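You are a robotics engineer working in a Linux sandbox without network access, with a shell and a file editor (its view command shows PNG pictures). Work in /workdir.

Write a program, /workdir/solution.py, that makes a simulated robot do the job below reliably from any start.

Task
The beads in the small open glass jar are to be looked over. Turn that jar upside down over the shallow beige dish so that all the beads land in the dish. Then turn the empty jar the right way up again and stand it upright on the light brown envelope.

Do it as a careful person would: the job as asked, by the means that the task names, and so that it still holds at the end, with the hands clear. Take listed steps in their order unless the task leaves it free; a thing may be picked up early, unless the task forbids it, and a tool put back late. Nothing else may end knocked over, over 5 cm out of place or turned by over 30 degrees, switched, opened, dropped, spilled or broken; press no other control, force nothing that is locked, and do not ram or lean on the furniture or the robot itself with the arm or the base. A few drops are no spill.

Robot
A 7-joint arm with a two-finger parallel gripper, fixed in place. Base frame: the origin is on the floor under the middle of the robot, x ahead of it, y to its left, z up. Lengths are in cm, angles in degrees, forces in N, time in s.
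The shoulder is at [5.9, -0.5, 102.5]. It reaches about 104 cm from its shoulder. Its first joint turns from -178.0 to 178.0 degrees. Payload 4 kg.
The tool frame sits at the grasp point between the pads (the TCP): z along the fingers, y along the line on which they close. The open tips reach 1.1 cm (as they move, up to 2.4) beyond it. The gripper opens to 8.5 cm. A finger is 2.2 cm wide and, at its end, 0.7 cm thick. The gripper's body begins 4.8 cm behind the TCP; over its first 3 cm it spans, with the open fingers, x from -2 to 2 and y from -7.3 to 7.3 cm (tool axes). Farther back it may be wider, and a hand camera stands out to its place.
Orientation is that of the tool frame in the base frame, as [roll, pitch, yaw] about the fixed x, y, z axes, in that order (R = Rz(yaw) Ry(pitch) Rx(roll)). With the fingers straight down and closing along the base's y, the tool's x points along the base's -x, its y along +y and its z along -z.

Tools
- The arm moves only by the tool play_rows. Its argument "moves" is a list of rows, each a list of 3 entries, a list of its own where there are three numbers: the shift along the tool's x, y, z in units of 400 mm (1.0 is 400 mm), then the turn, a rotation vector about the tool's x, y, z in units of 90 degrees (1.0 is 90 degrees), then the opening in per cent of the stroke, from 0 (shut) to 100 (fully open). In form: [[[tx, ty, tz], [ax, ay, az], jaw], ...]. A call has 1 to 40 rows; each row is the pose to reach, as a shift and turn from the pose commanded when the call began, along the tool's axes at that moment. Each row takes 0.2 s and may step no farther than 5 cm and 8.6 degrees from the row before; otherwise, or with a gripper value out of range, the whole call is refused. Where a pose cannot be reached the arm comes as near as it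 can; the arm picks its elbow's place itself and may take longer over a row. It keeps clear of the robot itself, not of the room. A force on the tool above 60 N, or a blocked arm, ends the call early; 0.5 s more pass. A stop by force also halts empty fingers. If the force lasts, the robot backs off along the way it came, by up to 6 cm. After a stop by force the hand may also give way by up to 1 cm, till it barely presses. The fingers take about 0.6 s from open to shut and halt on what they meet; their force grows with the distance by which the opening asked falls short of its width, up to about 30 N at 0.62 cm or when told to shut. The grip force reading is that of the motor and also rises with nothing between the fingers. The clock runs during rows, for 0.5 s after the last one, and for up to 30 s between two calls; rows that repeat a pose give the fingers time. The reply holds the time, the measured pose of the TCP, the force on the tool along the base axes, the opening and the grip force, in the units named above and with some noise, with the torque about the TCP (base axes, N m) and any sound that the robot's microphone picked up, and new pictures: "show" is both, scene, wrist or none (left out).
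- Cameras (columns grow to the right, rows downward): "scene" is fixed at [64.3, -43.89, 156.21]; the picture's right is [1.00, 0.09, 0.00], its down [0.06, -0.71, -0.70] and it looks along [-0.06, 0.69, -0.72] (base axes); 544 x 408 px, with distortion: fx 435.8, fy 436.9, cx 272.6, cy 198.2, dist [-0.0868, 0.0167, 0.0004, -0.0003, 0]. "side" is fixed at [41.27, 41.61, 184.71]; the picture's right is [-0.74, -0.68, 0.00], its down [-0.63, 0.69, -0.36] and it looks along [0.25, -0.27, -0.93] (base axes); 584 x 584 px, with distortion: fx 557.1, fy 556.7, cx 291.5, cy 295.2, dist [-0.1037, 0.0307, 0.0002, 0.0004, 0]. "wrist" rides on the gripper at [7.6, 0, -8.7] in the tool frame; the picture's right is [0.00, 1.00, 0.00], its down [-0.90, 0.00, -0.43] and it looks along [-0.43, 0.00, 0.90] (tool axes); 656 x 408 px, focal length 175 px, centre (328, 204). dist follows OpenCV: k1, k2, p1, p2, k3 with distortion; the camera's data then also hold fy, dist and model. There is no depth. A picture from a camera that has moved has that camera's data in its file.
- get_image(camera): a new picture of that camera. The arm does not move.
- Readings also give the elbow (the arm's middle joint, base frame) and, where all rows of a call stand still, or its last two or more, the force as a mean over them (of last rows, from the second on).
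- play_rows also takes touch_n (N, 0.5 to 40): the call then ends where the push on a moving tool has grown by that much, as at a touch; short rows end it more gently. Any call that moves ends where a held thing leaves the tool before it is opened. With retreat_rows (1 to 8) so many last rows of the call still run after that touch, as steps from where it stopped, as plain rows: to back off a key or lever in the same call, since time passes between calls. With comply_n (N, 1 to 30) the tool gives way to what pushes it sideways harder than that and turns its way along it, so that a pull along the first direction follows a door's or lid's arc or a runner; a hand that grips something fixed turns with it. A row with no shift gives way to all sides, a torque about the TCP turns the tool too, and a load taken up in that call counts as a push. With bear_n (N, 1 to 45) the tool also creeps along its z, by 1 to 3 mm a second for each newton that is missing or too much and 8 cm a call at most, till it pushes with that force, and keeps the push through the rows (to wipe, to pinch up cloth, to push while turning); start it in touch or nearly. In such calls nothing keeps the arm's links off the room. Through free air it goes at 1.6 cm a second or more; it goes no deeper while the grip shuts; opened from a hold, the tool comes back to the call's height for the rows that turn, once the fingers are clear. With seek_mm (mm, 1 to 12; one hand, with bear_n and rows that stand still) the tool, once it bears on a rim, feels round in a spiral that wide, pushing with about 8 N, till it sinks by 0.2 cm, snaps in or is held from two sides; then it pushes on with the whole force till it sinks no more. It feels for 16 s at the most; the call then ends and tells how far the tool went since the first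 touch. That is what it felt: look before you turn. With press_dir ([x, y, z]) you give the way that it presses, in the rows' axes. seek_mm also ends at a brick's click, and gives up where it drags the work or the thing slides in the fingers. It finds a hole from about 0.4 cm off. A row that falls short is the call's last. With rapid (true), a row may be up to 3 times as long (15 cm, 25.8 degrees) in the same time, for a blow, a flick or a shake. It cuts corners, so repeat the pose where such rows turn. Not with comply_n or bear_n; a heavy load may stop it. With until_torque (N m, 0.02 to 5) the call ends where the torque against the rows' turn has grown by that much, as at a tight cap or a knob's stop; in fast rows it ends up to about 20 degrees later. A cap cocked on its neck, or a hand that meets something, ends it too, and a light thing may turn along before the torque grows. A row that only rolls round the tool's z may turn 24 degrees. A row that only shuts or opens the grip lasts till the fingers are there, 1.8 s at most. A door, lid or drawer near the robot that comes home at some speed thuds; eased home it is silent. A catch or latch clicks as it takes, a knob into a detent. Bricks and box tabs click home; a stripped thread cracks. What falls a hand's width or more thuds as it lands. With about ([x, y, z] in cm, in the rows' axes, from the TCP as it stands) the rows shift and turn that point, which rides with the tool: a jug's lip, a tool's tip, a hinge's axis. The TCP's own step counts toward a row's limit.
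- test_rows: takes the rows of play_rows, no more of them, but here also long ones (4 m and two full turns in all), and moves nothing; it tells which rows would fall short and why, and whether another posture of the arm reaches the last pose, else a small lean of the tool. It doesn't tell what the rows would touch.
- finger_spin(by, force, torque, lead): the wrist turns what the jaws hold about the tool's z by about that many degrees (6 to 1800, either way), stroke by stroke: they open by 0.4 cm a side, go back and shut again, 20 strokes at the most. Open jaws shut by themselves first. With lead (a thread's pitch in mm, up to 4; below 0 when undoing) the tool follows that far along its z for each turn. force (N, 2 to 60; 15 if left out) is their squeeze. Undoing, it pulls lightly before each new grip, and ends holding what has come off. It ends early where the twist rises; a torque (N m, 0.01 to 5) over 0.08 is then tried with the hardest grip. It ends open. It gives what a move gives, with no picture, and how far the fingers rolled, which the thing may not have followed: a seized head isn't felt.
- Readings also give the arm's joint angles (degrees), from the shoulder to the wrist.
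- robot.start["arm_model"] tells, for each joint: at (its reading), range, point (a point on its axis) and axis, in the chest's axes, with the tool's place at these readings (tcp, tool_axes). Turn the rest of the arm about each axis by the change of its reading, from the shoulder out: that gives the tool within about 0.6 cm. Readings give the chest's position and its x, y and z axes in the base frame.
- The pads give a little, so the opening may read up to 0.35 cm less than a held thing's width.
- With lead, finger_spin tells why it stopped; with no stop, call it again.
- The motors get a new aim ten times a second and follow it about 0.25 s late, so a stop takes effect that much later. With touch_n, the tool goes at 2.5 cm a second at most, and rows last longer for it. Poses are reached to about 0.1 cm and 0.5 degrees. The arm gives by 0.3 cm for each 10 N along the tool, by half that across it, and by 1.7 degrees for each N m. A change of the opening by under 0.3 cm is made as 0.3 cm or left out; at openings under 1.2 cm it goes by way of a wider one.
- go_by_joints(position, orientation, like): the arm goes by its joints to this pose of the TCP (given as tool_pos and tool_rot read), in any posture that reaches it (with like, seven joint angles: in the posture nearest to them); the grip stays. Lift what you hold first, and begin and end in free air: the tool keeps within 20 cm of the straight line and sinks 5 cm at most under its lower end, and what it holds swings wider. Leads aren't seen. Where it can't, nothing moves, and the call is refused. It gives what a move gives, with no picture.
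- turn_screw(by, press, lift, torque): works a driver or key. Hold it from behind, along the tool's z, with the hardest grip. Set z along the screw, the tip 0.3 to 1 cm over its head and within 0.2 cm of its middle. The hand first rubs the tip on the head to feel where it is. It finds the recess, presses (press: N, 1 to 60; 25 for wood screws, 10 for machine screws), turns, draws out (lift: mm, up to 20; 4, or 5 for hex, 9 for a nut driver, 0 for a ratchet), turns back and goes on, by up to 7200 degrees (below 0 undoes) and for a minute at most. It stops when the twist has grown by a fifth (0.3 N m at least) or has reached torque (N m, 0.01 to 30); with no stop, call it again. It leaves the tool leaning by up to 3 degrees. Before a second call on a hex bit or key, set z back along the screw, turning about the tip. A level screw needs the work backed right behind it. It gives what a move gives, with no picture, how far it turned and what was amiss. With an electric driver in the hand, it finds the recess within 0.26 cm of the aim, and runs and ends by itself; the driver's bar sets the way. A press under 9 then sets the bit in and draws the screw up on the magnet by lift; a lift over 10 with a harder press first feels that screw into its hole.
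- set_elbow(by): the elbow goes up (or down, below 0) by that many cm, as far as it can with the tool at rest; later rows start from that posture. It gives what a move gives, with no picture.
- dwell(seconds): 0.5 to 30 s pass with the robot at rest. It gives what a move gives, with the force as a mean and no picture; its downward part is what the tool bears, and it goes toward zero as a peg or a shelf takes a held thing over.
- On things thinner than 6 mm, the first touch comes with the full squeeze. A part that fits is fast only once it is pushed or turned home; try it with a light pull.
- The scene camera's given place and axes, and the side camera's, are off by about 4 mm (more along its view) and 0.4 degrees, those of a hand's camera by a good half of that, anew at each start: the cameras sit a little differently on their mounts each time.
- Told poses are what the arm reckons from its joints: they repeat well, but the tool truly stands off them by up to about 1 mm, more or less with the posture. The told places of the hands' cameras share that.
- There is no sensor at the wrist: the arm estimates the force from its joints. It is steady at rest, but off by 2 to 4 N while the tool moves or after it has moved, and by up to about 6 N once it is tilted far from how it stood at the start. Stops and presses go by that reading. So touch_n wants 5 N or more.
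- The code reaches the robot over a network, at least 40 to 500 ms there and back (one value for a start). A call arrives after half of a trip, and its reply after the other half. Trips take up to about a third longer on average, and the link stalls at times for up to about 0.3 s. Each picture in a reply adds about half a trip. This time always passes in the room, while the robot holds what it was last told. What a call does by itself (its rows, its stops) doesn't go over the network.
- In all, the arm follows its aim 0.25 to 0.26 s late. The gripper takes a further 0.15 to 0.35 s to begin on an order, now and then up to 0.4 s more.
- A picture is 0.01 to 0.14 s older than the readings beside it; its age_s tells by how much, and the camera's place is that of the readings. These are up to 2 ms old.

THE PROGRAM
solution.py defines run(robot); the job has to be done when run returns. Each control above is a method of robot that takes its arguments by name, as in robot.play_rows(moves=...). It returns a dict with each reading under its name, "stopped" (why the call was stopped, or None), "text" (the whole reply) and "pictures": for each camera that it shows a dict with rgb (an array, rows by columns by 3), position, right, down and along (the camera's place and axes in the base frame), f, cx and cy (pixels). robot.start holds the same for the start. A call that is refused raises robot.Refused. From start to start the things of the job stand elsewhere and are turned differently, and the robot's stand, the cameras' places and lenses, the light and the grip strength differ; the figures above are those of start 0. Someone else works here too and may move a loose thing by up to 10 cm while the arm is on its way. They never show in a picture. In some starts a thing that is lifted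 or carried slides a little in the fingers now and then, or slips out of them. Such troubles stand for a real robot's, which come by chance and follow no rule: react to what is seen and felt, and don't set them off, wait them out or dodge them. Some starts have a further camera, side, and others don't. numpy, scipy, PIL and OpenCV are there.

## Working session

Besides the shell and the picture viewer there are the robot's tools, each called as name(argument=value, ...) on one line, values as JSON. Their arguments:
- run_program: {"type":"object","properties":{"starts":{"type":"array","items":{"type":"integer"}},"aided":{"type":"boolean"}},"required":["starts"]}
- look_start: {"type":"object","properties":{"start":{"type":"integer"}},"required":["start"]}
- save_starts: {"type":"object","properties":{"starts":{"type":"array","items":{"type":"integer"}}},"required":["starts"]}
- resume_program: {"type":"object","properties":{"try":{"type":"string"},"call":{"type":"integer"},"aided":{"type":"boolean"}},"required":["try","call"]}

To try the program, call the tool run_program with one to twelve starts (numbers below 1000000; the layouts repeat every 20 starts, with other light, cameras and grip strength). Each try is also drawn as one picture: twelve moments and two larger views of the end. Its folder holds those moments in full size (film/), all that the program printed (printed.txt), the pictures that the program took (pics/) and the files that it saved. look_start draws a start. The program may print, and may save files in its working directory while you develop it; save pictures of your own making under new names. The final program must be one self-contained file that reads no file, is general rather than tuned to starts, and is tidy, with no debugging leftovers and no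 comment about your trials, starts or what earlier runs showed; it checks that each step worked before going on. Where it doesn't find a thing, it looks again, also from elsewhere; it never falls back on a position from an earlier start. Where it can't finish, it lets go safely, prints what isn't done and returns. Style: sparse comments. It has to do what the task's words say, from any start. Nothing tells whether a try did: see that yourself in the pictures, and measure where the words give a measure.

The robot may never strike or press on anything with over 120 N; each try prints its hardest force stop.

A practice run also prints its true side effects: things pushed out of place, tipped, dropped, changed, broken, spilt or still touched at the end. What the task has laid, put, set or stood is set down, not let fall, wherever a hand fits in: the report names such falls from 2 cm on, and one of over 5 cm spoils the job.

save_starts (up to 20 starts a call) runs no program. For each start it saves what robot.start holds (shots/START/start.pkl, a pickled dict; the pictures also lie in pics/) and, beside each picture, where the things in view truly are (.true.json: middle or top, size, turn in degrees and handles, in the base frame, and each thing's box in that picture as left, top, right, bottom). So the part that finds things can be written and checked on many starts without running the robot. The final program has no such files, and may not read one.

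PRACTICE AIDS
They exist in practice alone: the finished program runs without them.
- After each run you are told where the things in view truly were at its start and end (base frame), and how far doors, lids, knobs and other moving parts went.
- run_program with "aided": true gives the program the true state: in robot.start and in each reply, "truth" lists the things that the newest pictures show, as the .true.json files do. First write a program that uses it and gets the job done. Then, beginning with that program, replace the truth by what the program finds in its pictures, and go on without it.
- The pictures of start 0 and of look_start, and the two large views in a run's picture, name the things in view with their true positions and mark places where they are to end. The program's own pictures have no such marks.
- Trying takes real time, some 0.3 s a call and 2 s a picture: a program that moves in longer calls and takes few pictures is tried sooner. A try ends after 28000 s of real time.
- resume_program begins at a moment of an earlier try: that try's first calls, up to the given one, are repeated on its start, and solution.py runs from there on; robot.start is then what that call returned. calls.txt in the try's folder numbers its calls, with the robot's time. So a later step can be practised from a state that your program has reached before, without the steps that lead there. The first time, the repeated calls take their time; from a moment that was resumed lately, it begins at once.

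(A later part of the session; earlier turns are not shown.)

```bash
cd /workdir && cat body.py
```

```text
JAR = np.vstack([circle(JAR_R, z, 24) for z in (0, 2.2, 4.4)] + [circle(2.1, JAR_H, 24)])
WRIST = np.vstack([box([-5.5], [-1.8, 1.8], [-8.4, -12]), box([7.8], [-4.7, 4.7], [-14.2, -16.3]),
                   *(box([x], [-1.4, 1.4], [z]) for x, z in ((9.8, -10.3), (8.8, -8.3), (6.4, -9.3))),
                   *(circle(r, z, 16) for r, z in ((3.9, -10), (3.9, -20), (5.4, -29), (5.4, -33)))])
OPEN_HAND, SHUT_HAND = (np.vstack([WRIST, *hand_parts(width)]) for width in (8.5, 2 * JAR_R))


def polar(xy):
    x, y = xy[:2] - SHOULDER
    return np.hypot(x, y), np.degrees(np.arctan2(y, x))


def apart(a, b):
    return np.linalg.norm(a[..., :2] - b[:2], axis=-1)


def turn_between(a, b):
    return Rotation.from_matrix(a.T @ b).as_rotvec(degrees=True)


class Grasp:
    """How the jar sits between the fingers, and the tool poses that follow from it."""

    def __init__(self, fit=None):
        if fit is None:
            fit = np.r_[jar_axes(GRIP_PITCH) @ [GRIP_DEPTH, 0, RING_H - GRIP_HEIGHT], GRIP_PITCH]
        self.fit = fit
        self.axes = jar_axes(fit[3])
        self.foot = fit[:3] - RING_H * self.axes[:, 2]
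        self.jar = self.foot + JAR @ self.axes.T

    def height(self, p, frame):
        return p[2] + (self.jar @ frame[2]).min() - TABLE

    def standing(self, xy, heading, lift=0.0):
        """The jar upright over a place, leaning only as far as the hand needs to clear the table."""
        for pitch in np.arange(self.fit[3], self.fit[3] + 30, 2):
            frame = rot("z", heading) @ jar_axes(pitch).T
            if (SHUT_HAND @ frame[2]).min() > (self.jar @ frame[2]).min() + 0.5:
                break
        p = np.r_[xy[:2], TABLE] - frame @ self.foot
        return p + (lift - self.height(p, frame)) * UP, frame

    def pouring(self, dish, way, roll, tilt, lift):
        """The jar tipped toward way with its lip just short of the dish's middle, as low as is clear."""
        tipped = rot("z", way) @ rot("y", tilt)
        frame = tipped @ rot("z", roll) @ self.axes.T
        lip = np.r_[dish, TABLE] - LIP_SHORT * rot("z", way)[:, 0]
        p = lip - tipped @ [LIP_R, 0, JAR_H] - frame @ self.foot
        hand = p + SHUT_HAND @ frame.T
        floor = TABLE + np.interp(apart(hand, dish), [DISH_R + 0.8, DISH_R + 1.8], [OVER_RIM, OVER_TABLE])
        return p + max(lift - self.height(p, frame), (floor - hand[:, 2]).max()) * UP, frame


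class Arm:
    """Moves the tool through poses of the base frame and keeps the newest readings."""

    def __init__(self, robot):
        self.robot, self.jaw = robot, OPEN
        self.take(robot.start)

    def take(self, reply):
        self.reply, self.width = reply, reply["width"]
        self.p, self.frame = np.array(reply["tool_pos"], float), rot("xyz", reply["tool_rot"])

    def rows(self, poses):
        return [[((p - self.p) @ self.frame / 40).tolist(), (turn_between(self.frame, frame) / 90).tolist(), self.jaw]
                for p, frame in poses]

    def reaches(self, poses):
        return not self.robot.test_rows(moves=self.rows(poses)).get("would fall short")

    def path(self, poses, step, turn):
        path = [(self.p, self.frame)]
        for p, frame in poses:
            p0, frame0 = path[-1]
            spin = turn_between(frame0, frame)
            n = int(max(np.linalg.norm(p - p0) / step, np.linalg.norm(spin) / turn)) + 1
            path += [(p0 + t * (p - p0), frame0 @ Rotation.from_rotvec(t * spin, degrees=True).as_matrix())
                     for t in np.arange(1, n + 1) / n]
        return path[1:]

    def move(self, poses, step=3.0, turn=6.0, **options):
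        """Goes through the poses; tells whether the tool got to the last one."""
        path = self.path(poses, step, turn)
        for i in range(0, len(path), 40):
            part = path[i:i + 40]
            self.take(self.robot.play_rows(moves=self.rows(part), **options))
            p, frame = part[-1]
            if (self.reply["stopped"] or np.linalg.norm(p - self.p) > 0.7
                    or np.linalg.norm(turn_between(frame, self.frame)) > 4):
                return False
        return True

    def grip(self, jaw):
        self.jaw = jaw
        self.take(self.robot.play_rows(moves=self.rows([(self.p, self.frame)])))

    def look_down(self, distance, bearing, height):
        """Goes by the joints, elbow up, to where the hand camera looks straight down."""
        p = np.r_[SHOULDER, TABLE] + rot("z", bearing) @ [distance, 0, height]
        self.take(self.robot.go_by_joints(position=p.tolist(), orientation=[180, -25.5, bearing - 24],
                                          like=[bearing - 8, 1, -18, 107, 18, 52, -43]))

    def raise_elbow(self):
        with contextlib.suppress(self.robot.Refused):
            self.take(self.robot.set_elbow(by=20))

    def picture(self):
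        return self.robot.get_image(camera="wrist")["pictures"]["wrist"]


class Job:
    def __init__(self, robot):
        self.robot, self.arm = robot, Arm(robot)
        self.lookouts = [(42, 24, 27), (46, -8, 22), (46, 50, 22), (56, 20, 24)]
        self.styles = [(0, 0), (0, 12), (15, 0), (-15, 0), (15, 12), (-15, 12), (0, 25), (30, 0), (0, -15), (20, 25)]
        self.offset = None
        self.at = {}
        self.grasp = None
        self.tipped = self.emptied = self.landed = self.stood = False

    def look(self):
        """A fresh view with the hand and what it holds masked; also notes how the jar now sits in the fingers."""
        arm = self.arm
        picture = arm.picture()
        if self.offset is None:
            both = np.mean([picture["rgb"], self.robot.start["pictures"]["wrist"]["rgb"]], 0)
            offset, score = camera_offset(View(dict(picture, rgb=both)), arm.p, arm.frame, arm.width)
            self.offset = offset if score > 0.35 else np.zeros(3)
        view = View(picture, arm.frame @ self.offset)
        if self.grasp:
            fit, score = find_held_ring(view, arm.p, arm.frame, self.grasp.fit)
            if score > 0.85:
                self.grasp = Grasp(fit)
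            view.hide(arm.p + self.grasp.jar @ arm.frame.T)
        for part in hand_parts(arm.width):
            view.hide(arm.p + part @ arm.frame.T)
        return view

    def find(self, name, view, near, reach):
        if name == "jar":
            return find_jar(view, near, reach, not self.tipped)
        return (find_dish if name == "dish" else find_envelope)(view, near, reach)

    def track(self, name, view):
        """How far a thing lies from where it was last seen; infinite if it is not in view."""
        last = self.at[name]
        place, score = self.find(name, view, last, 0.7)
        other, rival = self.find(name, view, last, 12)
        if rival > max(SURE[name], score + 0.1):
            place = other
        elif score < (0.7 if apart(place, last) < 1 else 1) * SURE[name]:
            return np.inf
        self.at[name] = place
        return apart(place, last)

    def spot(self, name, view):
        """Looks for a thing all over the view; a doubtful find is looked at from closer by."""
        if name in self.at and self.track(name, view) < np.inf:
            return True
        place, score = self.find(name, view, view.eye + [10, 0, 0], 50)
        if 0.7 * SURE[name] < score < SURE[name] + 0.08:
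            distance, bearing = polar(place)
            self.arm.look_down(np.clip(distance - 9, 36, 66), bearing, 18)
            place, score = self.find(name, self.look(), place, 12)
        if score > SURE[name]:
            self.at[name] = place
        return score > SURE[name]

    def survey(self):
        missing = list(SURE)
        for lookout in self.lookouts:
            self.arm.look_down(*lookout)
            view = self.look()
            missing = [name for name in missing if not self.spot(name, view)]
            if not missing:
                return
        unknown = [name for name in missing if name not in self.at]
        if unknown:
            raise Trouble("cannot see the " + " and the ".join(unknown))

    def move(self, poses, **options):
        """Moves and notices a lost jar; tells whether the tool arrived."""
        arm = self.arm
        arrived = arm.move(poses, **options)
        if self.grasp and (arm.width < 2 * JAR_R - 0.6 or "left the tool" in str(arm.reply["stopped"])):
            self.at["jar"] = (arm.p + arm.frame @ self.grasp.foot)[:2]
            self.grasp = None
            raise Trouble("the jar slipped out of the fingers")
        return arrived

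    def go(self, poses, **options):
        if not self.move(poses, **options):
            raise Trouble(self.arm.reply["stopped"] or "a pose was out of reach")

    def carry(self, pose):
        """Takes the jar to a pose, low over the table but higher than the dish."""
        path = self.arm.path([pose], 1.6, 4)
        path = self.arm.path(path[:1], 0.55, 1.4) + path[1:]
        self.go([(p + max(0, CARRY - self.grasp.height(p, frame)) * UP, frame) for p, frame in path], step=4, turn=7)

    def way_in(self, xy, heading):
        p, frame = Grasp().standing(xy, heading)
        return [(p - back * frame[:, 2], frame) for back in (8, 6, 4, 2, 0)]

    def clears_dish(self, xy, heading):
        hand = np.vstack([p + OPEN_HAND @ frame.T for p, frame in self.way_in(xy, heading)])
        return apart(hand[hand[:, 2] < TABLE + OVER_RIM], self.at["dish"]).min() > DISH_R + 0.8

    def heading(self, xy):
        """A way for the fingers to point at a place that the arm can reach and the dish leaves free."""
        distance, bearing = polar(xy)
        easiest = bearing - np.interp(distance, [50, 65, 85], [75, 55, 32])
        for heading in easiest + np.array([0, -12, 12, -25, 25, -40, 40, -55, 55, 70, 90, 110, 130]):
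            if self.clears_dish(xy, heading):
                poses = self.way_in(xy, heading)
                far = np.linalg.norm(poses[0][0] - self.arm.p)
                if self.arm.reaches(self.arm.path(poses[:1], max(4, far / 30), 8) + poses[1:]):
                    return heading
        raise Trouble("the hand has no free way in")

    def near_jar(self, heading, back, up, step):
        p, frame = Grasp().standing(self.at["jar"], heading)
        self.go([(p - back * frame[:, 2] + up * UP, frame)], step=step, turn=8)
        return self.look()

    def pick(self):
        for _ in range(4):
            heading = self.heading(self.at["jar"])
            view = self.near_jar(heading, 7, 8, 4)
            moved = self.track("jar", view)
            if moved == np.inf:
                del self.at["jar"]
                self.lookouts.append(self.lookouts.pop(0))
                raise Trouble("the jar is not seen from close by")
            self.track("dish", view)
            if moved < 1.5 and self.clears_dish(self.at["jar"], heading):
                break
        else:
            raise Trouble("the jar is not seen to stay in one place")
        for back, step, slack in ((7, 3, 1.0), (0, 1.5, 0.6)):
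            if self.track("jar", self.near_jar(heading, back, 0, step)) > slack:
                raise Trouble("the jar is not where it was")
        self.arm.grip(SHUT)
        if abs(self.arm.width - 2 * JAR_R) > 0.5:
            raise Trouble("the fingers did not close on the jar")
        self.grasp = Grasp()
        self.go([(self.arm.p + CARRY * UP, self.arm.frame)], step=1)
        self.look()

    def plan(self, style):
        """The way to tip the jar, across the arm, and its roll about its own axis."""
        distance, bearing = polar(self.at["dish"])
        return bearing - 90 + style[0], np.clip(distance - 45, 10, 45) + style[1]

    def tipping(self, plan, start, end, rate, lift=POUR):
        tilts = np.linspace(start, end, int(abs(end - start) / rate) + 2)
        return [self.grasp.pouring(self.at["dish"], *plan, tilt, lift) for tilt in tilts]

    def tilt(self):
        return np.degrees(np.arccos(np.clip(self.arm.frame[2] @ self.grasp.axes[:, 2], -1, 1)))

    def tip(self, plan, end, rate, lift=POUR):
        return self.move(self.tipping(plan, self.tilt(), end, rate, lift)[1:], step=2.5, turn=7)

    def beside_dish(self, plan, back):
        self.carry(self.grasp.standing(self.at["dish"] - back * rot("z", plan[0])[:2, 0], sum(plan), CARRY))

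    def aim(self):
        """Brings the jar over the dish, tipped short of spilling, and makes sure that it can be turned right over."""
        back = 11
        for _ in range(6):
            plan = self.plan(self.styles[0])
            self.beside_dish(plan, back)
            moved = self.track("dish", self.look())
            if moved < 2:
                self.carry(self.grasp.pouring(self.at["dish"], *plan, 45, CARRY))
                self.go(self.tipping(plan, 45, SAFE_TILT, 3, CARRY), step=2.5)
                self.arm.raise_elbow()
                moved = self.track("dish", self.look())
            if np.linalg.norm(self.grasp.foot + GRIP_HEIGHT * self.grasp.axes[:, 2] - [0, 0, GRIP_DEPTH]) > 1.6:
                raise Trouble("the jar has slid too far in the fingers")
            back = 18 if moved == np.inf else 11
            if moved < 1.5:
                style = next((s for s in self.styles if self.arm.reaches(self.tipping(self.plan(s), SAFE_TILT, 180, 3))), None)
                if style is None:
                    raise Trouble("the arm cannot turn the jar over above the dish")
                if style == self.styles[0]:
                    return plan
                self.styles.sort(key=lambda s: s != style)
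        raise Trouble("the dish was not seen under the jar")

    def beads_in_jar(self):
        """Whether coloured specks show in the mouth of the upturned jar."""
        arm = self.arm
        mouth = np.vstack([circle(0.25 * k, RING_H, 6 * k) for k in range(1, 7)])
        points = arm.p + (self.grasp.foot + mouth @ self.grasp.axes.T) @ arm.frame.T
        tint = View(arm.picture(), arm.frame @ self.offset).at(points[None])[0, :, 2]
        return np.mean(np.abs(tint - np.median(tint)) > 0.12) > 0.025

    def pour(self):
        plan = self.aim()
        self.tipped = True
        for tilt, rate in ((110, 2), (135, 1.5), (155, 1.2), (180, 1.5)):
            if not self.tip(plan, tilt, rate):
                break
            self.look()
        if self.tilt() > 160:
            for _ in range(3):
                self.emptied = not self.beads_in_jar()
                if self.emptied:
                    break
                for tilt in (140, 165, 145, 175):
                    self.tip(plan, tilt, 5)
        self.tip(plan, SAFE_TILT, 5, 5.5)
        view = self.look()
        self.track("dish", view)
        self.landed = bead_score(view, self.at["dish"][None])[0] > 0.4
        self.tip(plan, 45, 5, CARRY)
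        self.beside_dish(plan, 8)
        if not self.emptied:
            self.styles.append(self.styles.pop(0))
            raise Trouble("the jar was not seen empty and upside down")

    def set_down(self, xy):
        arm = self.arm
        if apart(xy, self.at["dish"]) < DISH_R + JAR_R + 0.3:
            raise Trouble("the dish is in the way")
        heading = self.heading(xy)
        self.carry(self.grasp.standing(xy, heading, CARRY))
        self.look()
        for allowed in (0.5, 0.5, 1.3):
            self.move([self.grasp.standing(xy, heading, -0.8)], step=0.4, touch_n=6)
            if self.grasp.height(arm.p, arm.frame) < allowed:
                break
        else:
            raise Trouble("something is in the way under the jar")
        arm.grip(OPEN)
        self.grasp, self.at["jar"] = None, xy[:2]
        self.go([(arm.p - 8 * arm.frame[:, 2], arm.frame)], step=2)

    def place(self):
        for _ in range(3):
            goal = self.at["envelope"][:2]
            heading = self.heading(goal)
            self.carry(self.grasp.standing(goal - 9 * rot("z", heading)[:2, 0], heading, CARRY))
            if not 3 < self.track("envelope", self.look()) < np.inf:
                break
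        self.set_down(self.at["envelope"])

    def check(self):
        """Sees from two heights that the jar stands upright, and that it is wholly on the envelope."""
        first = self.track("jar", self.look())
        self.move([(self.arm.p + 12 * UP, self.arm.frame)])
        view = self.look()
        if self.track("jar", view) > 1 or first == np.inf:
            raise Trouble("the jar is not seen standing where it was put")
        view.hide(np.r_[self.at["jar"], TABLE] + JAR)
        if self.track("envelope", view) == np.inf:
            raise Trouble("the envelope is not seen under the jar")
        if not self.on_envelope():
            raise Trouble("the jar is not wholly on the envelope")
        self.stood = True

    def on_envelope(self):
        x, y, turn = self.at["envelope"]
        return (np.abs((self.at["jar"] - [x, y]) @ rot("z", turn)[:2, :2]) < ENVELOPE / 2 - JAR_R - 0.5).all()

    def let_go(self):
        """Stands a held jar on a free place and lifts the open hand clear."""
        arm = self.arm
        for name in ("jar", "envelope"):
            if self.grasp:
                with contextlib.suppress(Trouble, self.robot.Refused):
                    self.set_down(self.at[name])
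        if self.grasp:
            arm.move([(arm.p - (self.grasp.height(arm.p, arm.frame) + 1) * UP, arm.frame)], step=0.4, touch_n=6)
            self.grasp = None
        arm.grip(OPEN)
        if arm.p[2] < TABLE + 20:
            arm.move([(arm.p + 14 * UP, arm.frame)])

    def attempt(self):
        self.survey()
        self.pick()
        if not self.emptied:
            self.pour()
        self.place()
        self.check()


def run(robot):
    job = Job(robot)
    for _ in range(8):
        try:
            job.attempt()
            break
        except (Trouble, robot.Refused) as trouble:
            print("Trouble:", trouble)
            job.let_go()
    steps = {"emptying the jar": job.emptied, "getting the beads into the dish": job.landed,
             "standing the jar on the envelope": job.stood}
    undone = [step for step, done in steps.items() if not done]
    print("Not done: " + ", ".join(undone) if undone else "Done.")
```

```bash
cd /workdir && cat inject.py; for k in 60 63 68; do echo == $k; cat runs/011_start$k/printed.txt | head -20; cat runs/011_start$k/notes.txt | cut -c1-170 | head -90; done
```

```text
_DISH = np.array([[75.9, -2.0], [52.1, -4.7], [67.8, 1.7], [63.9, -15.2], [54.1, -11.2], [57.4, -9.5], [79.2, -15.9], [66.7, -12.1], [77.9, -14.1], [55.2, 3.6], [66.1, -1.7], [61.5, 11.1], [49.5, 8.1], [56.6, -2.4], [74.3, 5.8], [60.1, -4.5], [61.3, -9.8], [69.4, -15.7], [60.7, -12.4], [69.3, -7.4]])
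def _mode(): return int(np.argmin(apart(_DISH, np.array(_T['scrap dish']['centre']))))
_done = set()
def _once(m):
    if _mode() == m and m not in _done:
        _done.add(m); print('inject', m); _note('INJECT', m); return True
def _shift(j, n, d): j.at[n] = j.at[n].copy(); j.at[n][:2] += d
def _before(name, f):
    g = getattr(Job, name)
    def h(s, *a, **k):
        f(s, *a); return g(s, *a, **k)
    setattr(Job, name, h)
def _after(name, f):
    g = getattr(Job, name)
    def h(s, *a, **k):
        r = g(s, *a, **k); q = f(s, r, *a); return r if q is None else q
    setattr(Job, name, h)
_before('pick', lambda s: _once(0) and _shift(s, 'jar', [6, -7]))
_before('near_jar', lambda s, h, back, up, step: back == 7 and up == 0 and _once(1) and _shift(s, 'jar', [-3, 7]))
_before('aim', lambda s: _once(2) and _shift(s, 'dish', [-6, -8]))
def _tr(s, r, name, view):
    if name == 'dish' and s.grasp and s.tilt() < 10:
        if _once(3): _shift(s, 'dish', [0, -9]); return 0
        if _once(4): _shift(s, 'dish', [9, 0]); return 0
        if _once(11): _shift(s, 'dish', [0, 9]); return 0
    if name == 'dish' and s.grasp and s.tilt() > 60 and _once(7): raise Trouble('injected')
    if name == 'envelope' and s.grasp and _once(6): _shift(s, 'envelope', [3, -7]); return 0
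_after('track', _tr)
_before('place', lambda s: _once(5) and _shift(s, 'envelope', [8, -5]))
_n = [0]
def _bj(s, r):
    if _mode() == 8 and _n[0] < 3: _n[0] += 1; return True
_after('beads_in_jar', _bj)
_after('find', lambda s, r, name, *a: (r[0], 0.3) if _mode() == 9 and name == 'jar' else None)
_reaches = Arm.reaches
Arm.reaches = lambda s, poses: False if len(poses) > 30 and s.width < 6 and s.frame[2, 0] < 0.6 and _once(10) else _reaches(s, poses)
== 60
inject 0
Trouble: the jar is not seen from close by
Done.
1 survey go_b 7.1 [44.37, 17.15, 107.02] th45 [22, 1, -13, 107, 18, 52, -42] ez 144.6 w 8.53 0.1 F [1, 0, 1] 
2 survey IMG jar [61.7, 20.8, 83.1] 0 ih [ 5.4 -3.6 29. ] dish [75.9, -2.0] env [69.0, 48.7]
      camera_offset [-0.02  0.19  0.16] s 0.81
      find_jar [61.41 20.79] s 0.78 err 0.29
      find_dish [75.56 -1.86] s 0.66 err 0.36
      find_envelope [ 68.69  48.41 112.5 ] s 0.87 err 0.42
INJECT 0
3 pick/heading test every row is in reach
4 pick/near_jar play 11.2 [62.61, 18.57, 93.63] th0 [62, 54, 25, 89, 61, 62, -133] ez 126.99 w 8.53 0.1 F [-3, 0, 5] 
5 pick/near_jar IMG jar [61.7, 20.8, 83.1] 0 ih [-10.7  -0.9   1.5] dish [75.9, -2.0] env [69.0, 48.7]
      find_jar_near [66.58 14.09] s 0.05 err 8.30
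      find_jar [62.01 20.78] s 0.24 err 0.31
6 let_go play 12.5 [62.58, 18.55, 93.64] th0 [62, 54, 25, 89, 61, 62, -133] ez 127.12 w 8.53 0.0 F [-3, 0, 5] 
7 let_go play 14.2 [62.56, 18.53, 107.67] th0 [62, 41, 25, 84, 59, 70, -116] ez 134.18 w 8.53 0.0 F [-2, -1, 4] 
8 survey go_b 18.4 [51.52, -6.43, 102.02] th45 [-8, 9, -10, 108, 22, 44, -47] ez 144.11 w 8.53 0.1 F [-2, 1, 1] 
9 survey IMG jar [61.7, 20.8, 83.1] 0 ih [-13.4 -28.5  14.7] dish [75.9, -2.0] env [69.0, 48.7]
      find_jar [61.56 20.72] s 1.01 err 0.16
      find_dish_near [75.52 -2.01] s 0.69 err 0.38
      find_dish [75.52 -2.01] s 0.69 err 0.38
      find_envelope_near [ 68.86  48.32 112.5 ] s 0.89 err 0.40
      find_envelope [ 68.86  48.32 112.5 ] s 0.89 err 0.40
10 pick/heading test every row is in reach
11 pick/near_jar play 22.6 [56.5, 25.34, 93.46] th0 [67, 53, 16, 88, 61, 71, -136] ez 127.59 w 8.53 0.0 F [-3, 2, 5] 
12 pick/near_jar IMG jar [61.7, 20.8, 83.1] 0 ih [-7.4 -0.1 10. ] dish [75.9, -2.0] env [69.0, 48.7]
      find_jar_near [61.69 20.82] s 1.14 err 0.02
      find_jar [61.69 20.82] s 1.14 err 0.02
      find_dish_near [75.67 -1.83] s 0.65 err 0.29
      find_dish [75.67 -1.83] s 0.65 err 0.29
13 pick/near_jar play 24.3 [56.59, 25.46, 85.67] th0 [67, 62, 17, 87, 61, 67, -143] ez 122.22 w 8.53 0.0 F [-4, 0, 3] 
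14 pick/near_jar IMG jar [61.7, 20.8, 83.1] 0 ih [-0.1  0.   7.4] dish [75.9, -2.0] env [69.0, 48.7]
      find_jar_near [61.61 20.85] s 1.18 err 0.10
      find_jar [61.61 20.85] s 1.18 err 0.10
15 pick/near_jar play 26.4 [61.4, 20.96, 83.12] th0 [61, 64, 19, 88, 65, 60, -144] ez 120.42 w 8.53 0.1 F [-2, 1, 4] 
16 pick/near_jar IMG jar [61.7, 20.8, 83.1] 0 ih [ 0.1 -0.1  0.3] dish [75.9, -2.0] env [69.0, 48.7]
      find_jar_near [61.78 20.82] s 1.20 err 0.08
      find_jar [61.78 20.82] s 1.20 err 0.08
17 pick play 28.3 [61.37, 21.03, 83.17] th0 [61, 64, 19, 88, 65, 60, -144] ez 120.49 w 5.12 44.0 F [-2, 1, 4] 
18 pick play 29.9 [61.33, 20.98, 87.58] th1 [62, 59, 19, 89, 65, 62, -140] ez 123.9 w 5.12 43.9 F [-3, 2, 1] 
19 pick IMG jar [61.7, 20.7, 87.5] 0 ih [ 0.1 -0.   0.5] dish [75.9, -2.0] env [69.0, 48.7]
      find_held_ring [ 1.56  0.   -0.25 20.  ] s 1.27
20 aim/beside_dish/carry play 33.9 [75.86, 9.48, 87.65] th0 [38, 76, 19, 42, 51, 81, -115] ez 112.3 w 5.12 43.5 F [-2, 1, 3] 
21 pour/aim IMG jar [76.0, 9.1, 87.6] 1 ih [0.1 0.  0.4] dish [75.9, -2.0] env [69.0, 48.7]
      find_held_ring [ 1.56  0.   -0.25 20.  ] s 1.27
      find_dish_near [75.82 -1.86] s 0.75 err 0.16
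      find_dish [75.82 -1.86] s 0.75 err 0.16
22 pour/aim/carry play 37.7 [75.83, 3.69, 88.7] th45 [16, 50, 3, 68, 34, 50, -112] ez 129.52 w 5.12 43.4 F [-2, 1, 1] 
23 pour/aim play 40.8 [75.9, 3.4, 87.98] th75 [-10, 48, -20, 72, 15, 38, -94] ez 130.83 w 5.12 43.5 F [-2, 0, 0] 
24 pour/aim set_ 42.1 [75.89, 3.44, 87.97] th75 [-6, 47, -12, 73, 5, 38, -88] ez 131.31 w 5.12 44.1 F [-1, 0, 0]  out of reach, approached as far as the arm can: row 1
25 pour/aim IMG jar [76.1, 3.3, 87.7] 75 ih [ 0.2 -0.1  0.3] dish [75.9, -2.0] env [69.0, 48.7]
      find_held_ring [ 1.56  0.   -0.25 20.  ] s 1.39
      find_dish_near [75.82 -1.98] s 0.89 err 0.08
      find_dish [75.82 -1.98] s 0.89 err 0.08
26 pour/aim test every row is in reach
27 pour/tip play 47.0 [75.81, 2.01, 87.39] th110 [-35, 61, -41, 71, -14, 40, -64] ez 123.01 w 5.12 43.6 F [-2, 1, -2] 
28 pour IMG jar [76.0, 2.1, 87.1] 109 ih [ 0.1 -0.   0.3] dish [75.9, -2.0] env [69.0, 48.7]
      find_held_ring [ 1.56  0.   -0.25 20.  ] s 1.32
29 pour/tip play 51.4 [75.75, 0.49, 88.03] th135 [-45, 78, -54, 63, -22, 52, -56] ez 111.9 w 5.12 43.9 F [0, 2, -2] 
30 pour IMG jar [75.9, 0.8, 87.8] 135 ih [0.1 0.  0.4] dish [75.9, -2.0] env [69.0, 48.7]
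      find_held_ring [ 1.56  0.   -0.25 20.  ] s 1.45
31 pour/tip play 55.9 [75.7, -0.77, 90.31] th155 [-47, 89, -60, 57, -29, 62, -54] ez 103.98 w 5.12 43.5 F [0, 1, 0] 
32 pour IMG jar [75.9, -0.4, 90.2] 154 ih [ 0.1 -0.   0.4] dish [75.9, -2.0] env [69.0, 48.7]
      find_held_ring [ 1.56  0.   -0.25 20.  ] s 1.44
33 pour/tip play 60.5 [75.71, -2.27, 97.31] th180 [-48, 98, -70, 53, -38, 70, -58] ez 97.3 w 5.12 43.7 F [-2, 2, 0] 
34 pour IMG jar [75.9, -1.9, 97.4] 179 ih [ 0.1 -0.   0.4] dish [75.9, -2.0] env [69.0, 48.7]
      find_held_ring [ 1.56  0.   -0.25 20.  ] s 1.44
35 pour/beads_in_jar IMG jar [75.9, -1.9, 97.4] 179 ih [ 0.1 -0.   0.4] dish [75.9, -2.0] env [69.0, 48.7]
36 pour/tip play 66.2 [75.87, 3.3, 89.05] th75 [-6, 46, -12, 73, 5, 38, -88] ez 131.8 w 5.12 43.9 F [-2, 1, -1] 
37 pour IMG jar [76.1, 3.3, 88.7] 74 ih [ 0.  -0.1  0.4] dish [75.9, -2.0] env [69.0, 48.7]
      find_held_ring [ 1.56  0.   -0.25 20.  ] s 1.39
      find_dish_near [75.82 -2.01] s 0.86 err 0.08
      find_dish [75.82 -2.01] s 0.86 err 0.08
38 pour/tip play 68.5 [75.81, 3.52, 88.68] th45 [20, 50, 11, 68, 25, 48, -107] ez 129.41 w 5.12 43.9 F [-2, 1, 1] 
39 pour/beside_dish/carry play 72.0 [75.99, 6.26, 87.59] th0 [40, 75, 30, 49, 43, 73, -114] ez 112.8 w 5.12 43.3 F [-3, 2, 3] 
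40 place/heading test every row is in reach
41 place/carry play 79.1 [59.55, 48.54, 87.88] th0 [82, 63, 33, 85, 78, 36, -140] ez 121.0 w 5.12 43.9 F [-2, 2, 0] 
42 place IMG jar [60.0, 48.5, 87.9] 0 ih [0.2 0.  0.4] dish [75.9, -2.0] env [69.0, 48.7]
      find_held_ring [ 1.56  0.   -0.25 20.  ] s 1.20
      find_envelope_near [ 69.02  48.97 112.5 ] s 0.60 err 0.28
      find_envelope [ 69.02  48.97 112.5 ] s 0.60 err 0.28
43 place/set_down/heading test every row is in reach
44 place/set_down/carry play 82.1 [68.72, 49.01, 87.55] th0 [72, 67, 34, 74, 79, 31, -135] ez 118.38 w 5.12 44.1 F [0, 0, 3] 
45 place/set_down IMG jar [69.2, 49.0, 87.5] 1 ih [0.1 0.  0.5] dish [75.9, -2.0] env [69.0, 48.7]
      find_held_ring [ 1.56  0.   -0.25 20.  ] s 1.24
46 place/set_down play 85.9 [68.79, 48.92, 83.23] th0 [72, 72, 34, 72, 79, 31, -138] ez 114.89 w 5.12 43.6 F [-1, 0, 4] stopped in row 13: the force on the tool changed b
47 place/set_down play 87.4 [68.67, 48.93, 83.22] th0 [72, 72, 34, 72, 79, 31, -138] ez 114.99 w 8.53 0.1 F [-1, 0, 3] 
48 place/set_down play 88.9 [61.19, 49.0, 86.01] th0 [81, 66, 34, 83, 79, 34, -142] ez 119.0 w 8.53 0.1 F [-1, 0, 2] 
49 check IMG jar [69.1, 49.0, 83.2] 0 ih [ 0.1 -0.   8.4] dish [75.9, -2.0] env [69.0, 48.7]
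      find_jar_near [68.98 49.05] s 0.89 err 0.13
      find_jar [68.98 49.05] s 0.89 err 0.13
50 check play 90.9 [61.12, 49.0, 97.85] th0 [79, 53, 32, 83, 74, 38, -124] ez 127.6 w 8.53 0.1 F [-1, 1, 1] 
== 63
inject 3
Trouble: the dish was not seen under the jar
Done.
1 survey go_b 10.2 [44.34, 17.13, 107.05] th45 [22, 1, -12, 107, 18, 52, -42] ez 144.6 w 8.51 0.1 F [-2, 0, 0] 
2 survey IMG jar [69.8, -0.1, 83.1] 0 ih [12.7 17.3 32.5] dish [63.9, -15.2] env [67.1, 31.7]
      camera_offset [-0.3  -0.04  0.38] s 0.68
      find_jar [69.81 -0.2 ] s 0.65 err 0.10
      find_dish [ 63.79 -15.16] s 0.76 err 0.11
      find_envelope [ 67.01  31.51 161.88] s 0.79 err 0.21
3 pick/heading test every row is in reach
4 pick/near_jar play 14.6 [66.11, 5.43, 93.6] th0 [49, 54, 26, 89, 61, 60, -132] ez 126.79 w 8.51 0.1 F [-3, -3, 0] 
5 pick/near_jar IMG jar [69.8, -0.1, 83.1] 0 ih [-7.6 -0.1  9.8] dish [63.9, -15.2] env [67.1, 31.7]
      find_jar_near [69.79 -0.03] s 0.92 err 0.07
      find_jar [69.79 -0.03] s 0.92 err 0.07
      find_dish_near [ 63.87 -15.12] s 0.71 err 0.08
      find_dish [ 63.87 -15.12] s 0.71 err 0.08
6 pick/near_jar play 16.6 [65.95, 5.73, 85.54] th0 [49, 63, 26, 88, 61, 57, -140] ez 121.11 w 8.51 0.0 F [-1, -4, 2] 
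7 pick/near_jar IMG jar [69.8, -0.1, 83.1] 0 ih [ 0.1 -0.   7.4] dish [63.9, -15.2] env [67.1, 31.7]
      find_jar_near [69.74 -0.03] s 1.05 err 0.10
      find_jar [69.74 -0.03] s 1.05 err 0.10
8 pick/near_jar play 18.8 [69.66, 0.26, 83.14] th1 [43, 67, 28, 86, 65, 50, -141] ez 118.9 w 8.51 0.0 F [-3, -4, 0] 
9 pick/near_jar IMG jar [69.8, -0.1, 83.1] 0 ih [0.1 0.1 0.4] dish [63.9, -15.2] env [67.1, 31.7]
      find_jar_near [69.81 -0.01] s 1.18 err 0.09
      find_jar [69.81 -0.01] s 1.18 err 0.09
10 pick play 21.2 [69.61, 0.27, 83.18] th1 [43, 66, 28, 87, 65, 50, -141] ez 118.99 w 5.04 23.8 F [-2, -4, 0] 
11 pick play 22.9 [69.55, 0.25, 87.63] th1 [43, 61, 28, 88, 64, 51, -137] ez 122.49 w 5.04 23.6 F [-3, -4, -2] 
12 pick IMG jar [69.8, -0.1, 87.6] 0 ih [ 0.1 -0.   0.4] dish [63.9, -15.2] env [67.1, 31.7]
      find_held_ring [ 1.56  0.   -0.25 20.  ] s 1.28
13 aim/beside_dish/carry play 26.4 [66.66, -4.21, 87.56] th0 [32, 72, 25, 55, 41, 86, -122] ez 114.92 w 5.04 23.9 F [-2, -2, -2] 
14 pour/aim IMG jar [66.7, -4.6, 87.5] 1 ih [ 0.1 -0.   0.4] dish [63.9, -15.2] env [67.1, 31.7]
      find_held_ring [ 1.56  0.   -0.25 20.  ] s 1.23
      find_dish_near [ 63.91 -15.12] s 0.48 err 0.08
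      find_dish [ 63.91 -15.12] s 0.48 err 0.08
INJECT 3
15 pour/aim/carry play 30.4 [65.25, -18.67, 88.71] th45 [0, 43, 9, 80, 26, 48, -106] ez 133.11 w 5.04 23.7 F [-1, -2, -2] 
16 pour/aim play 33.5 [65.21, -18.97, 88.06] th75 [-29, 43, -13, 78, 3, 47, -82] ez 133.5 w 5.04 24.0 F [0, -1, -1] 
17 pour/aim set_ 34.6 [65.21, -18.96, 88.02] th75 [-29, 43, -13, 78, 3, 47, -82] ez 133.5 w 5.04 24.6 F [0, -1, -1]  out of reach, approached as far as the arm can: row 1
18 pour/aim IMG jar [65.3, -19.1, 87.6] 74 ih [ 0.2 -0.   0.4] dish [63.9, -15.2] env [67.1, 31.7]
      find_held_ring [ 1.56  0.   -0.25 20.  ] s 1.37
      find_dish_near [ 62.97 -24.57] s 0.02 err 9.42
      find_dish [ 63.98 -15.61] s 0.25 err 0.42
19 aim/beside_dish/carry play 40.3 [70.83, -7.26, 87.57] th0 [24, 81, 26, 31, 39, 96, -113] ez 108.8 w 5.04 23.7 F [-3, -3, -1] 
20 pour/aim IMG jar [70.8, -7.6, 87.6] 1 ih [ 0.1 -0.   0.3] dish [63.9, -15.2] env [67.1, 31.7]
      find_held_ring [ 1.56  0.   -0.25 20.  ] s 1.19
      find_dish_near [ 65.29 -25.58] s 0.01 err 10.48
      find_dish [ 63.83 -15.12] s 0.27 err 0.10
21 aim/beside_dish/carry play 41.9 [70.85, -7.22, 87.62] th0 [24, 81, 26, 32, 39, 96, -113] ez 108.91 w 5.04 23.4 F [-3, -3, -1] 
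22 pour/aim IMG jar [70.8, -7.7, 87.6] 1 ih [0.1 0.  0.5] dish [63.9, -15.2] env [67.1, 31.7]
      find_held_ring [ 1.56  0.   -0.25 20.  ] s 1.20
      find_dish_near [ 63.23 -26.  ] s 0.01 err 10.82
      find_dish [ 53.86 -29.45] s 0.27 err 17.43
23 aim/beside_dish/carry play 43.4 [70.9, -7.11, 87.59] th0 [24, 80, 26, 32, 39, 96, -114] ez 109.1 w 5.04 24.1 F [-3, -3, -1] 
24 pour/aim IMG jar [70.9, -7.6, 87.6] 1 ih [ 0.2 -0.   0.5] dish [63.9, -15.2] env [67.1, 31.7]
      find_held_ring [ 1.56  0.   -0.25 20.  ] s 1.18
      find_dish_near [ 63.53 -26.  ] s 0.01 err 10.80
      find_dish [ 63.91 -15.2 ] s 0.29 err 0.01
25 aim/beside_dish/carry play 44.9 [70.85, -7.23, 87.62] th0 [24, 81, 26, 31, 39, 97, -113] ez 108.62 w 5.04 23.8 F [-2, -3, -1] 
26 pour/aim IMG jar [70.8, -7.7, 87.6] 1 ih [0.1 0.  0.5] dish [63.9, -15.2] env [67.1, 31.7]
      find_held_ring [ 1.56  0.   -0.25 20.  ] s 1.20
      find_dish_near [ 63.64 -25.88] s 0.03 err 10.69
      find_dish [ 63.91 -15.05] s 0.27 err 0.15
27 aim/beside_dish/carry play 46.4 [70.8, -7.24, 87.6] th0 [24, 81, 26, 32, 39, 96, -113] ez 109.01 w 5.04 23.4 F [-2, -4, -2] 
28 pour/aim IMG jar [70.8, -7.7, 87.6] 1 ih [ 0.2 -0.   0.4] dish [63.9, -15.2] env [67.1, 31.7]
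      find_held_ring [ 1.56  0.   -0.25 20.  ] s 1.20
      find_dish_near [ 64.06 -24.87] s 0.01 err 9.67
      find_dish [ 63.91 -15.16] s 0.26 err 0.04
29 let_go/set_down/heading test every row is in reach
30 let_go/set_down/carry play 50.3 [69.66, 0.26, 87.59] th0 [44, 62, 29, 88, 64, 51, -137] ez 122.09 w 5.04 23.7 F [-1, -4, -1] 
31 let_go/set_down IMG jar [69.9, -0.1, 87.6] 1 ih [ 0.2 -0.   0.4] dish [63.9, -15.2] env [67.1, 31.7]
      find_held_ring [ 1.56  0.   -0.25 20.  ] s 1.28
32 let_go/set_down play 54.2 [69.68, 0.27, 83.18] th0 [44, 67, 30, 87, 64, 49, -141] ez 118.53 w 5.04 24.0 F [-4, -2, 1] stopped in row 13: the force on the tool changed 
33 let_go/set_down play 55.6 [69.68, 0.27, 83.18] th0 [44, 67, 30, 87, 64, 49, -141] ez 118.53 w 8.48 0.0 F [-3, -3, 1] 
34 let_go/set_down play 57.4 [65.47, 6.53, 85.94] th0 [51, 63, 27, 88, 60, 56, -139] ez 121.33 w 8.48 0.0 F [-2, -4, 1] 
35 let_go play 58.3 [65.5, 6.52, 85.9] th0 [51, 63, 27, 88, 60, 56, -139] ez 121.21 w 8.48 0.0 F [-2, -4, 1] 
36 let_go play 60.1 [65.5, 6.4, 100.01] th0 [52, 48, 28, 88, 58, 63, -124] ez 130.58 w 8.48 0.1 F [-1, -3, 0] 
37 survey go_b 65.1 [44.45, 17.09, 107.01] th45 [21, 1, -13, 107, 18, 52, -43] ez 144.61 w 8.48 0.0 F [0, -3, 0] 
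38 survey IMG jar [69.9, -0.1, 83.1] 0 ih [12.6 17.1 32.6] dish [63.9, -15.2] env [67.1, 31.7]
      find_jar_near [69.93 -0.08] s 0.53 err 0.03
      find_jar [69.93 -0.08] s 0.53 err 0.03
      find_dish_near [ 62.14 -25.88] s 0.02 err 10.83
      find_dish [ 63.76 -15.12] s 0.77 err 0.16
      find_envelope_near [ 67.01  31.51 161.88] s 0.81 err 0.21
      find_envelope [ 67.01  31.51 161.88] s 0.81 err 0.21
39 pick/heading test every row is in reach
40 pick/near_jar play 68.7 [66.06, 5.7, 93.58] th0 [51, 55, 29, 89, 58, 58, -131] ez 126.5 w 8.48 0.0 F [-2, -4, 0] 
41 pick/near_jar IMG jar [69.9, -0.1, 83.1] 0 ih [-7.5 -0.  10.1] dish [63.9, -15.2] env [67.1, 31.7]
      find_jar_near [69.94 -0.05] s 0.90 err 0.07
      find_jar [69.94 -0.05] s 0.90 err 0.07
      find_dish_near [ 63.87 -15.05] s 0.71 err 0.16
      find_dish [ 63.87 -15.05] s 0.71 err 0.16
42 pick/near_jar play 70.5 [66.17, 5.65, 85.52] th0 [51, 64, 29, 88, 58, 54, -138] ez 120.59 w 8.48 0.1 F [-2, -3, 1] 
43 pick/near_jar IMG jar [69.9, -0.1, 83.1] 0 ih [0.1 0.1 7.3] dish [63.9, -15.2] env [67.1, 31.7]
      find_jar_near [69.91 -0.01] s 1.03 err 0.09
== 68
Trouble: the jar was not seen empty and upside down
Trouble: the jar is not where it was
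Done.
1 survey go_b 10.2 [44.4, 17.05, 107.04] th45 [33, 1, -1, 107, 18, 52, -42] ez 144.6 w 8.53 0.1 F [0, -1, -1] 
2 survey IMG jar [57.0, 15.7, 83.1] 0 ih [ 1.1  1.3 27. ] dish [77.9, -14.1] env [73.3, 28.2]
      camera_offset [-0.17 -0.14  0.32] s 0.63
      find_jar [57.2  15.79] s 0.64 err 0.22
      find_dish [ 77.9  -14.18] s 0.68 err 0.08
      find_envelope [ 73.39  28.06 198.75] s 0.80 err 0.17
3 pick/heading test every row is in reach
4 pick/near_jar play 14.6 [53.06, 21.34, 93.56] th0 [70, 54, 23, 88, 50, 75, -134] ez 127.01 w 8.53 0.0 F [-3, -1, 0] 
5 pick/near_jar IMG jar [57.0, 15.7, 83.1] 0 ih [-7.5  0.2 10. ] dish [77.9, -14.1] env [73.3, 28.2]
      find_jar_near [57.11 15.69] s 0.88 err 0.11
      find_jar [57.11 15.69] s 0.88 err 0.11
      find_dish_near [ 77.68 -14.06] s 0.67 err 0.23
      find_dish [ 77.68 -14.06] s 0.67 err 0.23
6 pick/near_jar play 16.2 [52.98, 21.24, 85.64] th0 [69, 62, 22, 88, 49, 70, -141] ez 121.8 w 8.53 0.2 F [-1, 1, 0] 
7 pick/near_jar IMG jar [57.0, 15.7, 83.1] 0 ih [-0.   0.1  7.3] dish [77.9, -14.1] env [73.3, 28.2]
      find_jar_near [57.01 15.69] s 1.01 err 0.02
      find_jar [57.01 15.69] s 1.01 err 0.02
8 pick/near_jar play 18.2 [56.83, 15.94, 83.12] th0 [65, 65, 25, 91, 53, 61, -144] ez 120.18 w 8.53 0.0 F [-2, 0, -1] 
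9 pick/near_jar IMG jar [57.0, 15.7, 83.1] 0 ih [0.1 0.  0.3] dish [77.9, -14.1] env [73.3, 28.2]
      find_jar_near [57.05 15.69] s 1.20 err 0.05
      find_jar [57.05 15.69] s 1.20 err 0.05
10 pick play 20.3 [56.82, 15.94, 83.13] th0 [65, 65, 25, 92, 53, 61, -144] ez 120.18 w 5.12 29.6 F [-3, -1, -1] 
11 pick play 21.9 [56.79, 15.95, 87.56] th0 [65, 59, 26, 93, 53, 63, -140] ez 123.69 w 5.12 29.7 F [-1, 0, -2] 
12 pick IMG jar [57.0, 15.7, 87.6] 0 ih [ 0.2 -0.   0.3] dish [77.9, -14.1] env [73.3, 28.2]
      find_held_ring [ 1.56  0.   -0.25 20.  ] s 1.19
13 aim/beside_dish/carry play 28.0 [79.76, -2.94, 87.88] th0 [28, 79, 27, 37, 45, 77, -109] ez 110.3 w 5.12 30.0 F [-1, 0, -1] 
14 pour/aim IMG jar [79.8, -3.3, 87.8] 0 ih [0.  0.1 0.4] dish [77.9, -14.1] env [73.3, 28.2]
      find_held_ring [ 1.56  0.   -0.25 20.  ] s 1.20
      find_dish_near [ 77.75 -14.18] s 0.63 err 0.17
      find_dish [ 77.75 -14.18] s 0.63 err 0.17
15 pour/aim/carry play 32.5 [78.63, -8.81, 88.49] th45 [8, 52, 8, 64, 29, 46, -106] ez 128.1 w 5.12 29.9 F [2, 1, -2] 
16 pour/aim play 35.5 [78.57, -8.89, 87.95] th75 [-17, 50, -15, 69, 9, 35, -89] ez 129.79 w 5.12 29.6 F [1, 2, -4] 
17 pour/aim set_ 37.1 [78.6, -8.86, 87.99] th75 [-11, 49, -3, 70, -6, 35, -79] ez 130.29 w 5.12 29.6 F [-2, 0, -3]  out of reach, approached as far as the arm can: row 1
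18 pour/aim IMG jar [78.7, -9.0, 87.7] 75 ih [0.1 0.  0.3] dish [77.9, -14.1] env [73.3, 28.2]
      find_held_ring [ 1.56  0.   -0.25 20.  ] s 1.31
      find_dish_near [ 77.83 -14.18] s 0.80 err 0.11
      find_dish [ 77.83 -14.18] s 0.80 err 0.11
19 pour/aim test every row is in reach
20 pour/tip play 41.8 [78.45, -10.32, 87.44] th110 [-40, 62, -32, 66, -26, 41, -55] ez 122.81 w 5.12 29.9 F [1, 1, -1] 
21 pour IMG jar [78.6, -10.3, 87.2] 110 ih [ 0.1 -0.   0.3] dish [77.9, -14.1] env [73.3, 28.2]
      find_held_ring [ 1.56  0.   -0.25 20.  ] s 1.37
22 pour/tip play 46.1 [78.15, -11.76, 87.94] th135 [-49, 76, -44, 59, -36, 53, -48] ez 113.3 w 5.12 29.8 F [1, -2, -1] 
23 pour IMG jar [78.4, -11.6, 87.7] 134 ih [ 0.2 -0.   0.3] dish [77.9, -14.1] env [73.3, 28.2]
      find_held_ring [ 1.56  0.   -0.25 20.  ] s 1.38
24 pour/tip play 50.6 [77.97, -12.9, 90.45] th155 [-52, 86, -50, 52, -42, 64, -49] ez 105.61 w 5.12 29.8 F [1, -1, 1] 
25 pour IMG jar [78.2, -12.7, 90.3] 155 ih [ 0.1 -0.   0.3] dish [77.9, -14.1] env [73.3, 28.2]
      find_held_ring [ 1.56  0.   -0.25 20.  ] s 1.40
26 pour/tip play 55.0 [77.62, -14.47, 97.24] th180 [-52, 94, -58, 49, -52, 72, -53] ez 99.9 w 5.12 29.5 F [1, -4, 0] 
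27 pour IMG jar [77.8, -14.2, 97.2] 180 ih [0.1 0.  0.3] dish [77.9, -14.1] env [73.3, 28.2]
      find_held_ring [ 1.56  0.   -0.25 20.  ] s 1.39
28 pour/beads_in_jar IMG jar [77.8, -14.2, 97.2] 180 ih [0.1 0.  0.3] dish [77.9, -14.1] env [73.3, 28.2]
29 pour/tip play 57.7 [78.07, -12.12, 87.9] th140 [-50, 79, -45, 57, -37, 56, -48] ez 110.8 w 5.12 29.3 F [0, -1, 1] 
30 pour/tip play 59.6 [77.8, -13.54, 92.11] th165 [-52, 91, -53, 50, -46, 68, -50] ez 102.59 w 5.12 30.2 F [0, 0, -2] 
31 pour/tip play 61.0 [78.09, -12.31, 88.63] th145 [-51, 82, -46, 55, -39, 59, -48] ez 108.99 w 5.12 29.3 F [1, 0, -2] 
32 pour/tip play 63.0 [77.67, -14.21, 95.0] th175 [-53, 94, -58, 48, -49, 71, -52] ez 100.08 w 5.12 29.7 F [1, -2, 0] 
33 pour/beads_in_jar IMG jar [77.9, -14.0, 95.0] 175 ih [ 0.1 -0.   0.3] dish [77.9, -14.1] env [73.3, 28.2]
34 pour/tip play 65.4 [78.06, -12.03, 87.92] th140 [-50, 79, -45, 57, -37, 56, -48] ez 110.92 w 5.12 30.1 F [0, -1, 2] 
35 pour/tip play 67.3 [77.85, -13.62, 92.08] th165 [-52, 91, -53, 49, -46, 69, -50] ez 102.41 w 5.12 30.1 F [0, -1, 1] 
36 pour/tip play 68.9 [78.03, -12.32, 88.7] th145 [-51, 82, -48, 55, -38, 58, -48] ez 108.89 w 5.12 29.6 F [0, -2, 2] 
37 pour/tip play 71.1 [77.7, -14.2, 94.82] th175 [-52, 94, -58, 48, -49, 71, -52] ez 99.91 w 5.12 29.7 F [-1, 0, 1] 
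38 pour/beads_in_jar IMG jar [77.9, -13.9, 94.8] 175 ih [0.1 0.  0.3] dish [77.9, -14.1] env [73.3, 28.2]
39 pour/tip play 73.5 [78.05, -12.04, 88.0] th140 [-50, 79, -45, 57, -37, 55, -47] ez 110.99 w 5.12 29.7 F [1, 0, 1] 
40 pour/tip play 75.3 [77.74, -13.65, 92.09] th165 [-52, 91, -53, 49, -46, 69, -50] ez 102.4 w 5.12 30.1 F [1, 0, 0] 
41 pour/tip play 77.0 [78.1, -12.19, 88.64] th145 [-51, 82, -48, 55, -38, 58, -48] ez 109.01 w 5.12 30.2 F [-2, -3, -1] 
42 pour/tip play 79.0 [77.69, -14.28, 94.97] th175 [-52, 94, -57, 48, -49, 72, -52] ez 100.21 w 5.12 29.9 F [0, -1, 1] 
43 pour/tip play 83.8 [78.75, -8.9, 89.17] th75 [-11, 48, -2, 69, -7, 37, -79] ez 130.7 w 5.12 30.0 F [3, 1, -1] 
44 pour IMG jar [78.9, -9.0, 88.8] 75 ih [0.1 0.  0.4] dish [77.9, -14.1] env [73.3, 28.2]
      find_held_ring [ 1.56  0.   -0.25 20.  ] s 1.33
      find_dish_near [ 77.83 -14.18] s 0.79 err 0.11
      find_dish [ 77.83 -14.18] s 0.79 err 0.11
45 pour/tip play 85.9 [78.74, -8.81, 88.61] th45 [14, 54, 23, 64, 12, 44, -96] ez 127.3 w 5.12 29.8 F [-2, -1, -4] 
46 pour/beside_dish/carry play 89.3 [79.3, -6.01, 87.62] th0 [32, 79, 44, 44, 29, 68, -106] ez 109.9 w 5.12 29.9 F [0, 0, 0] 
47 let_go/set_down/heading test every row is in reach
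48 let_go/set_down/carry play 94.5 [56.87, 15.94, 87.66] th0 [75, 66, 45, 92, 36, 54, -127] ez 119.51 w 5.12 29.4 F [-3, 0, -2] 
49 let_go/set_down IMG jar [57.1, 15.7, 87.7] 0 ih [ 0.2 -0.   0.3] dish [77.9, -14.1] env [73.3, 28.2]
      find_held_ring [ 1.56  0.   -0.25 20.  ] s 1.17
50 let_go/set_down play 98.2 [56.84, 15.95, 83.15] th0 [75, 71, 44, 92, 35, 51, -131] ez 115.88 w 5.12 29.5 F [-1, -1, 1] stopped in row 14: the force on the tool changed
51 let_go/set_down play 99.7 [56.84, 15.95, 83.15] th0 [75, 71, 44, 92, 35, 51, -131] ez 115.88 w 8.53 0.2 F [-1, -1, 1] 
52 let_go/set_down play 101.3 [52.42, 22.05, 85.95] th0 [80, 68, 42, 87, 31, 62, -128] ez 118.1 w 8.53 0.0 F [-2, 0, -2] 
53 let_go play 102.2 [52.45, 22.0, 85.91] th0 [80, 68, 42, 87, 31, 62, -128] ez 117.99 w 8.53 0.1 F [-1, 0, -2] 
54 let_go play 103.8 [52.4, 22.0, 99.98] th0 [83, 53, 46, 87, 35, 70, -117] ez 127.38 w 8.53 0.0 F [-2, 0, 2] 
55 survey go_b 108.4 [44.38, 17.15, 107.01] th44 [21, 1, -14, 107, 18, 52, -43] ez 144.59 w 8.53 0.0 F [-1, 0, -2] 
56 survey IMG jar [57.1, 15.7, 83.1] 0 ih [ 1.1  1.4 27.1] dish [77.9, -14.1] env [73.3, 28.2]
      find_jar_near [57.16 15.71] s 0.38 err 0.06
      find_jar [57.16 15.71] s 0.38 err 0.06
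      find_dish_near [ 77.86 -14.18] s 0.70 err 0.08
      find_dish [ 77.86 -14.18] s 0.70 err 0.08
      find_envelope_near [73.39 28.06 18.75] s 0.79 err 0.17
      find_envelope [73.39 28.06 18.75] s 0.79 err 0.17
57 pick/heading test every row is in reach
```

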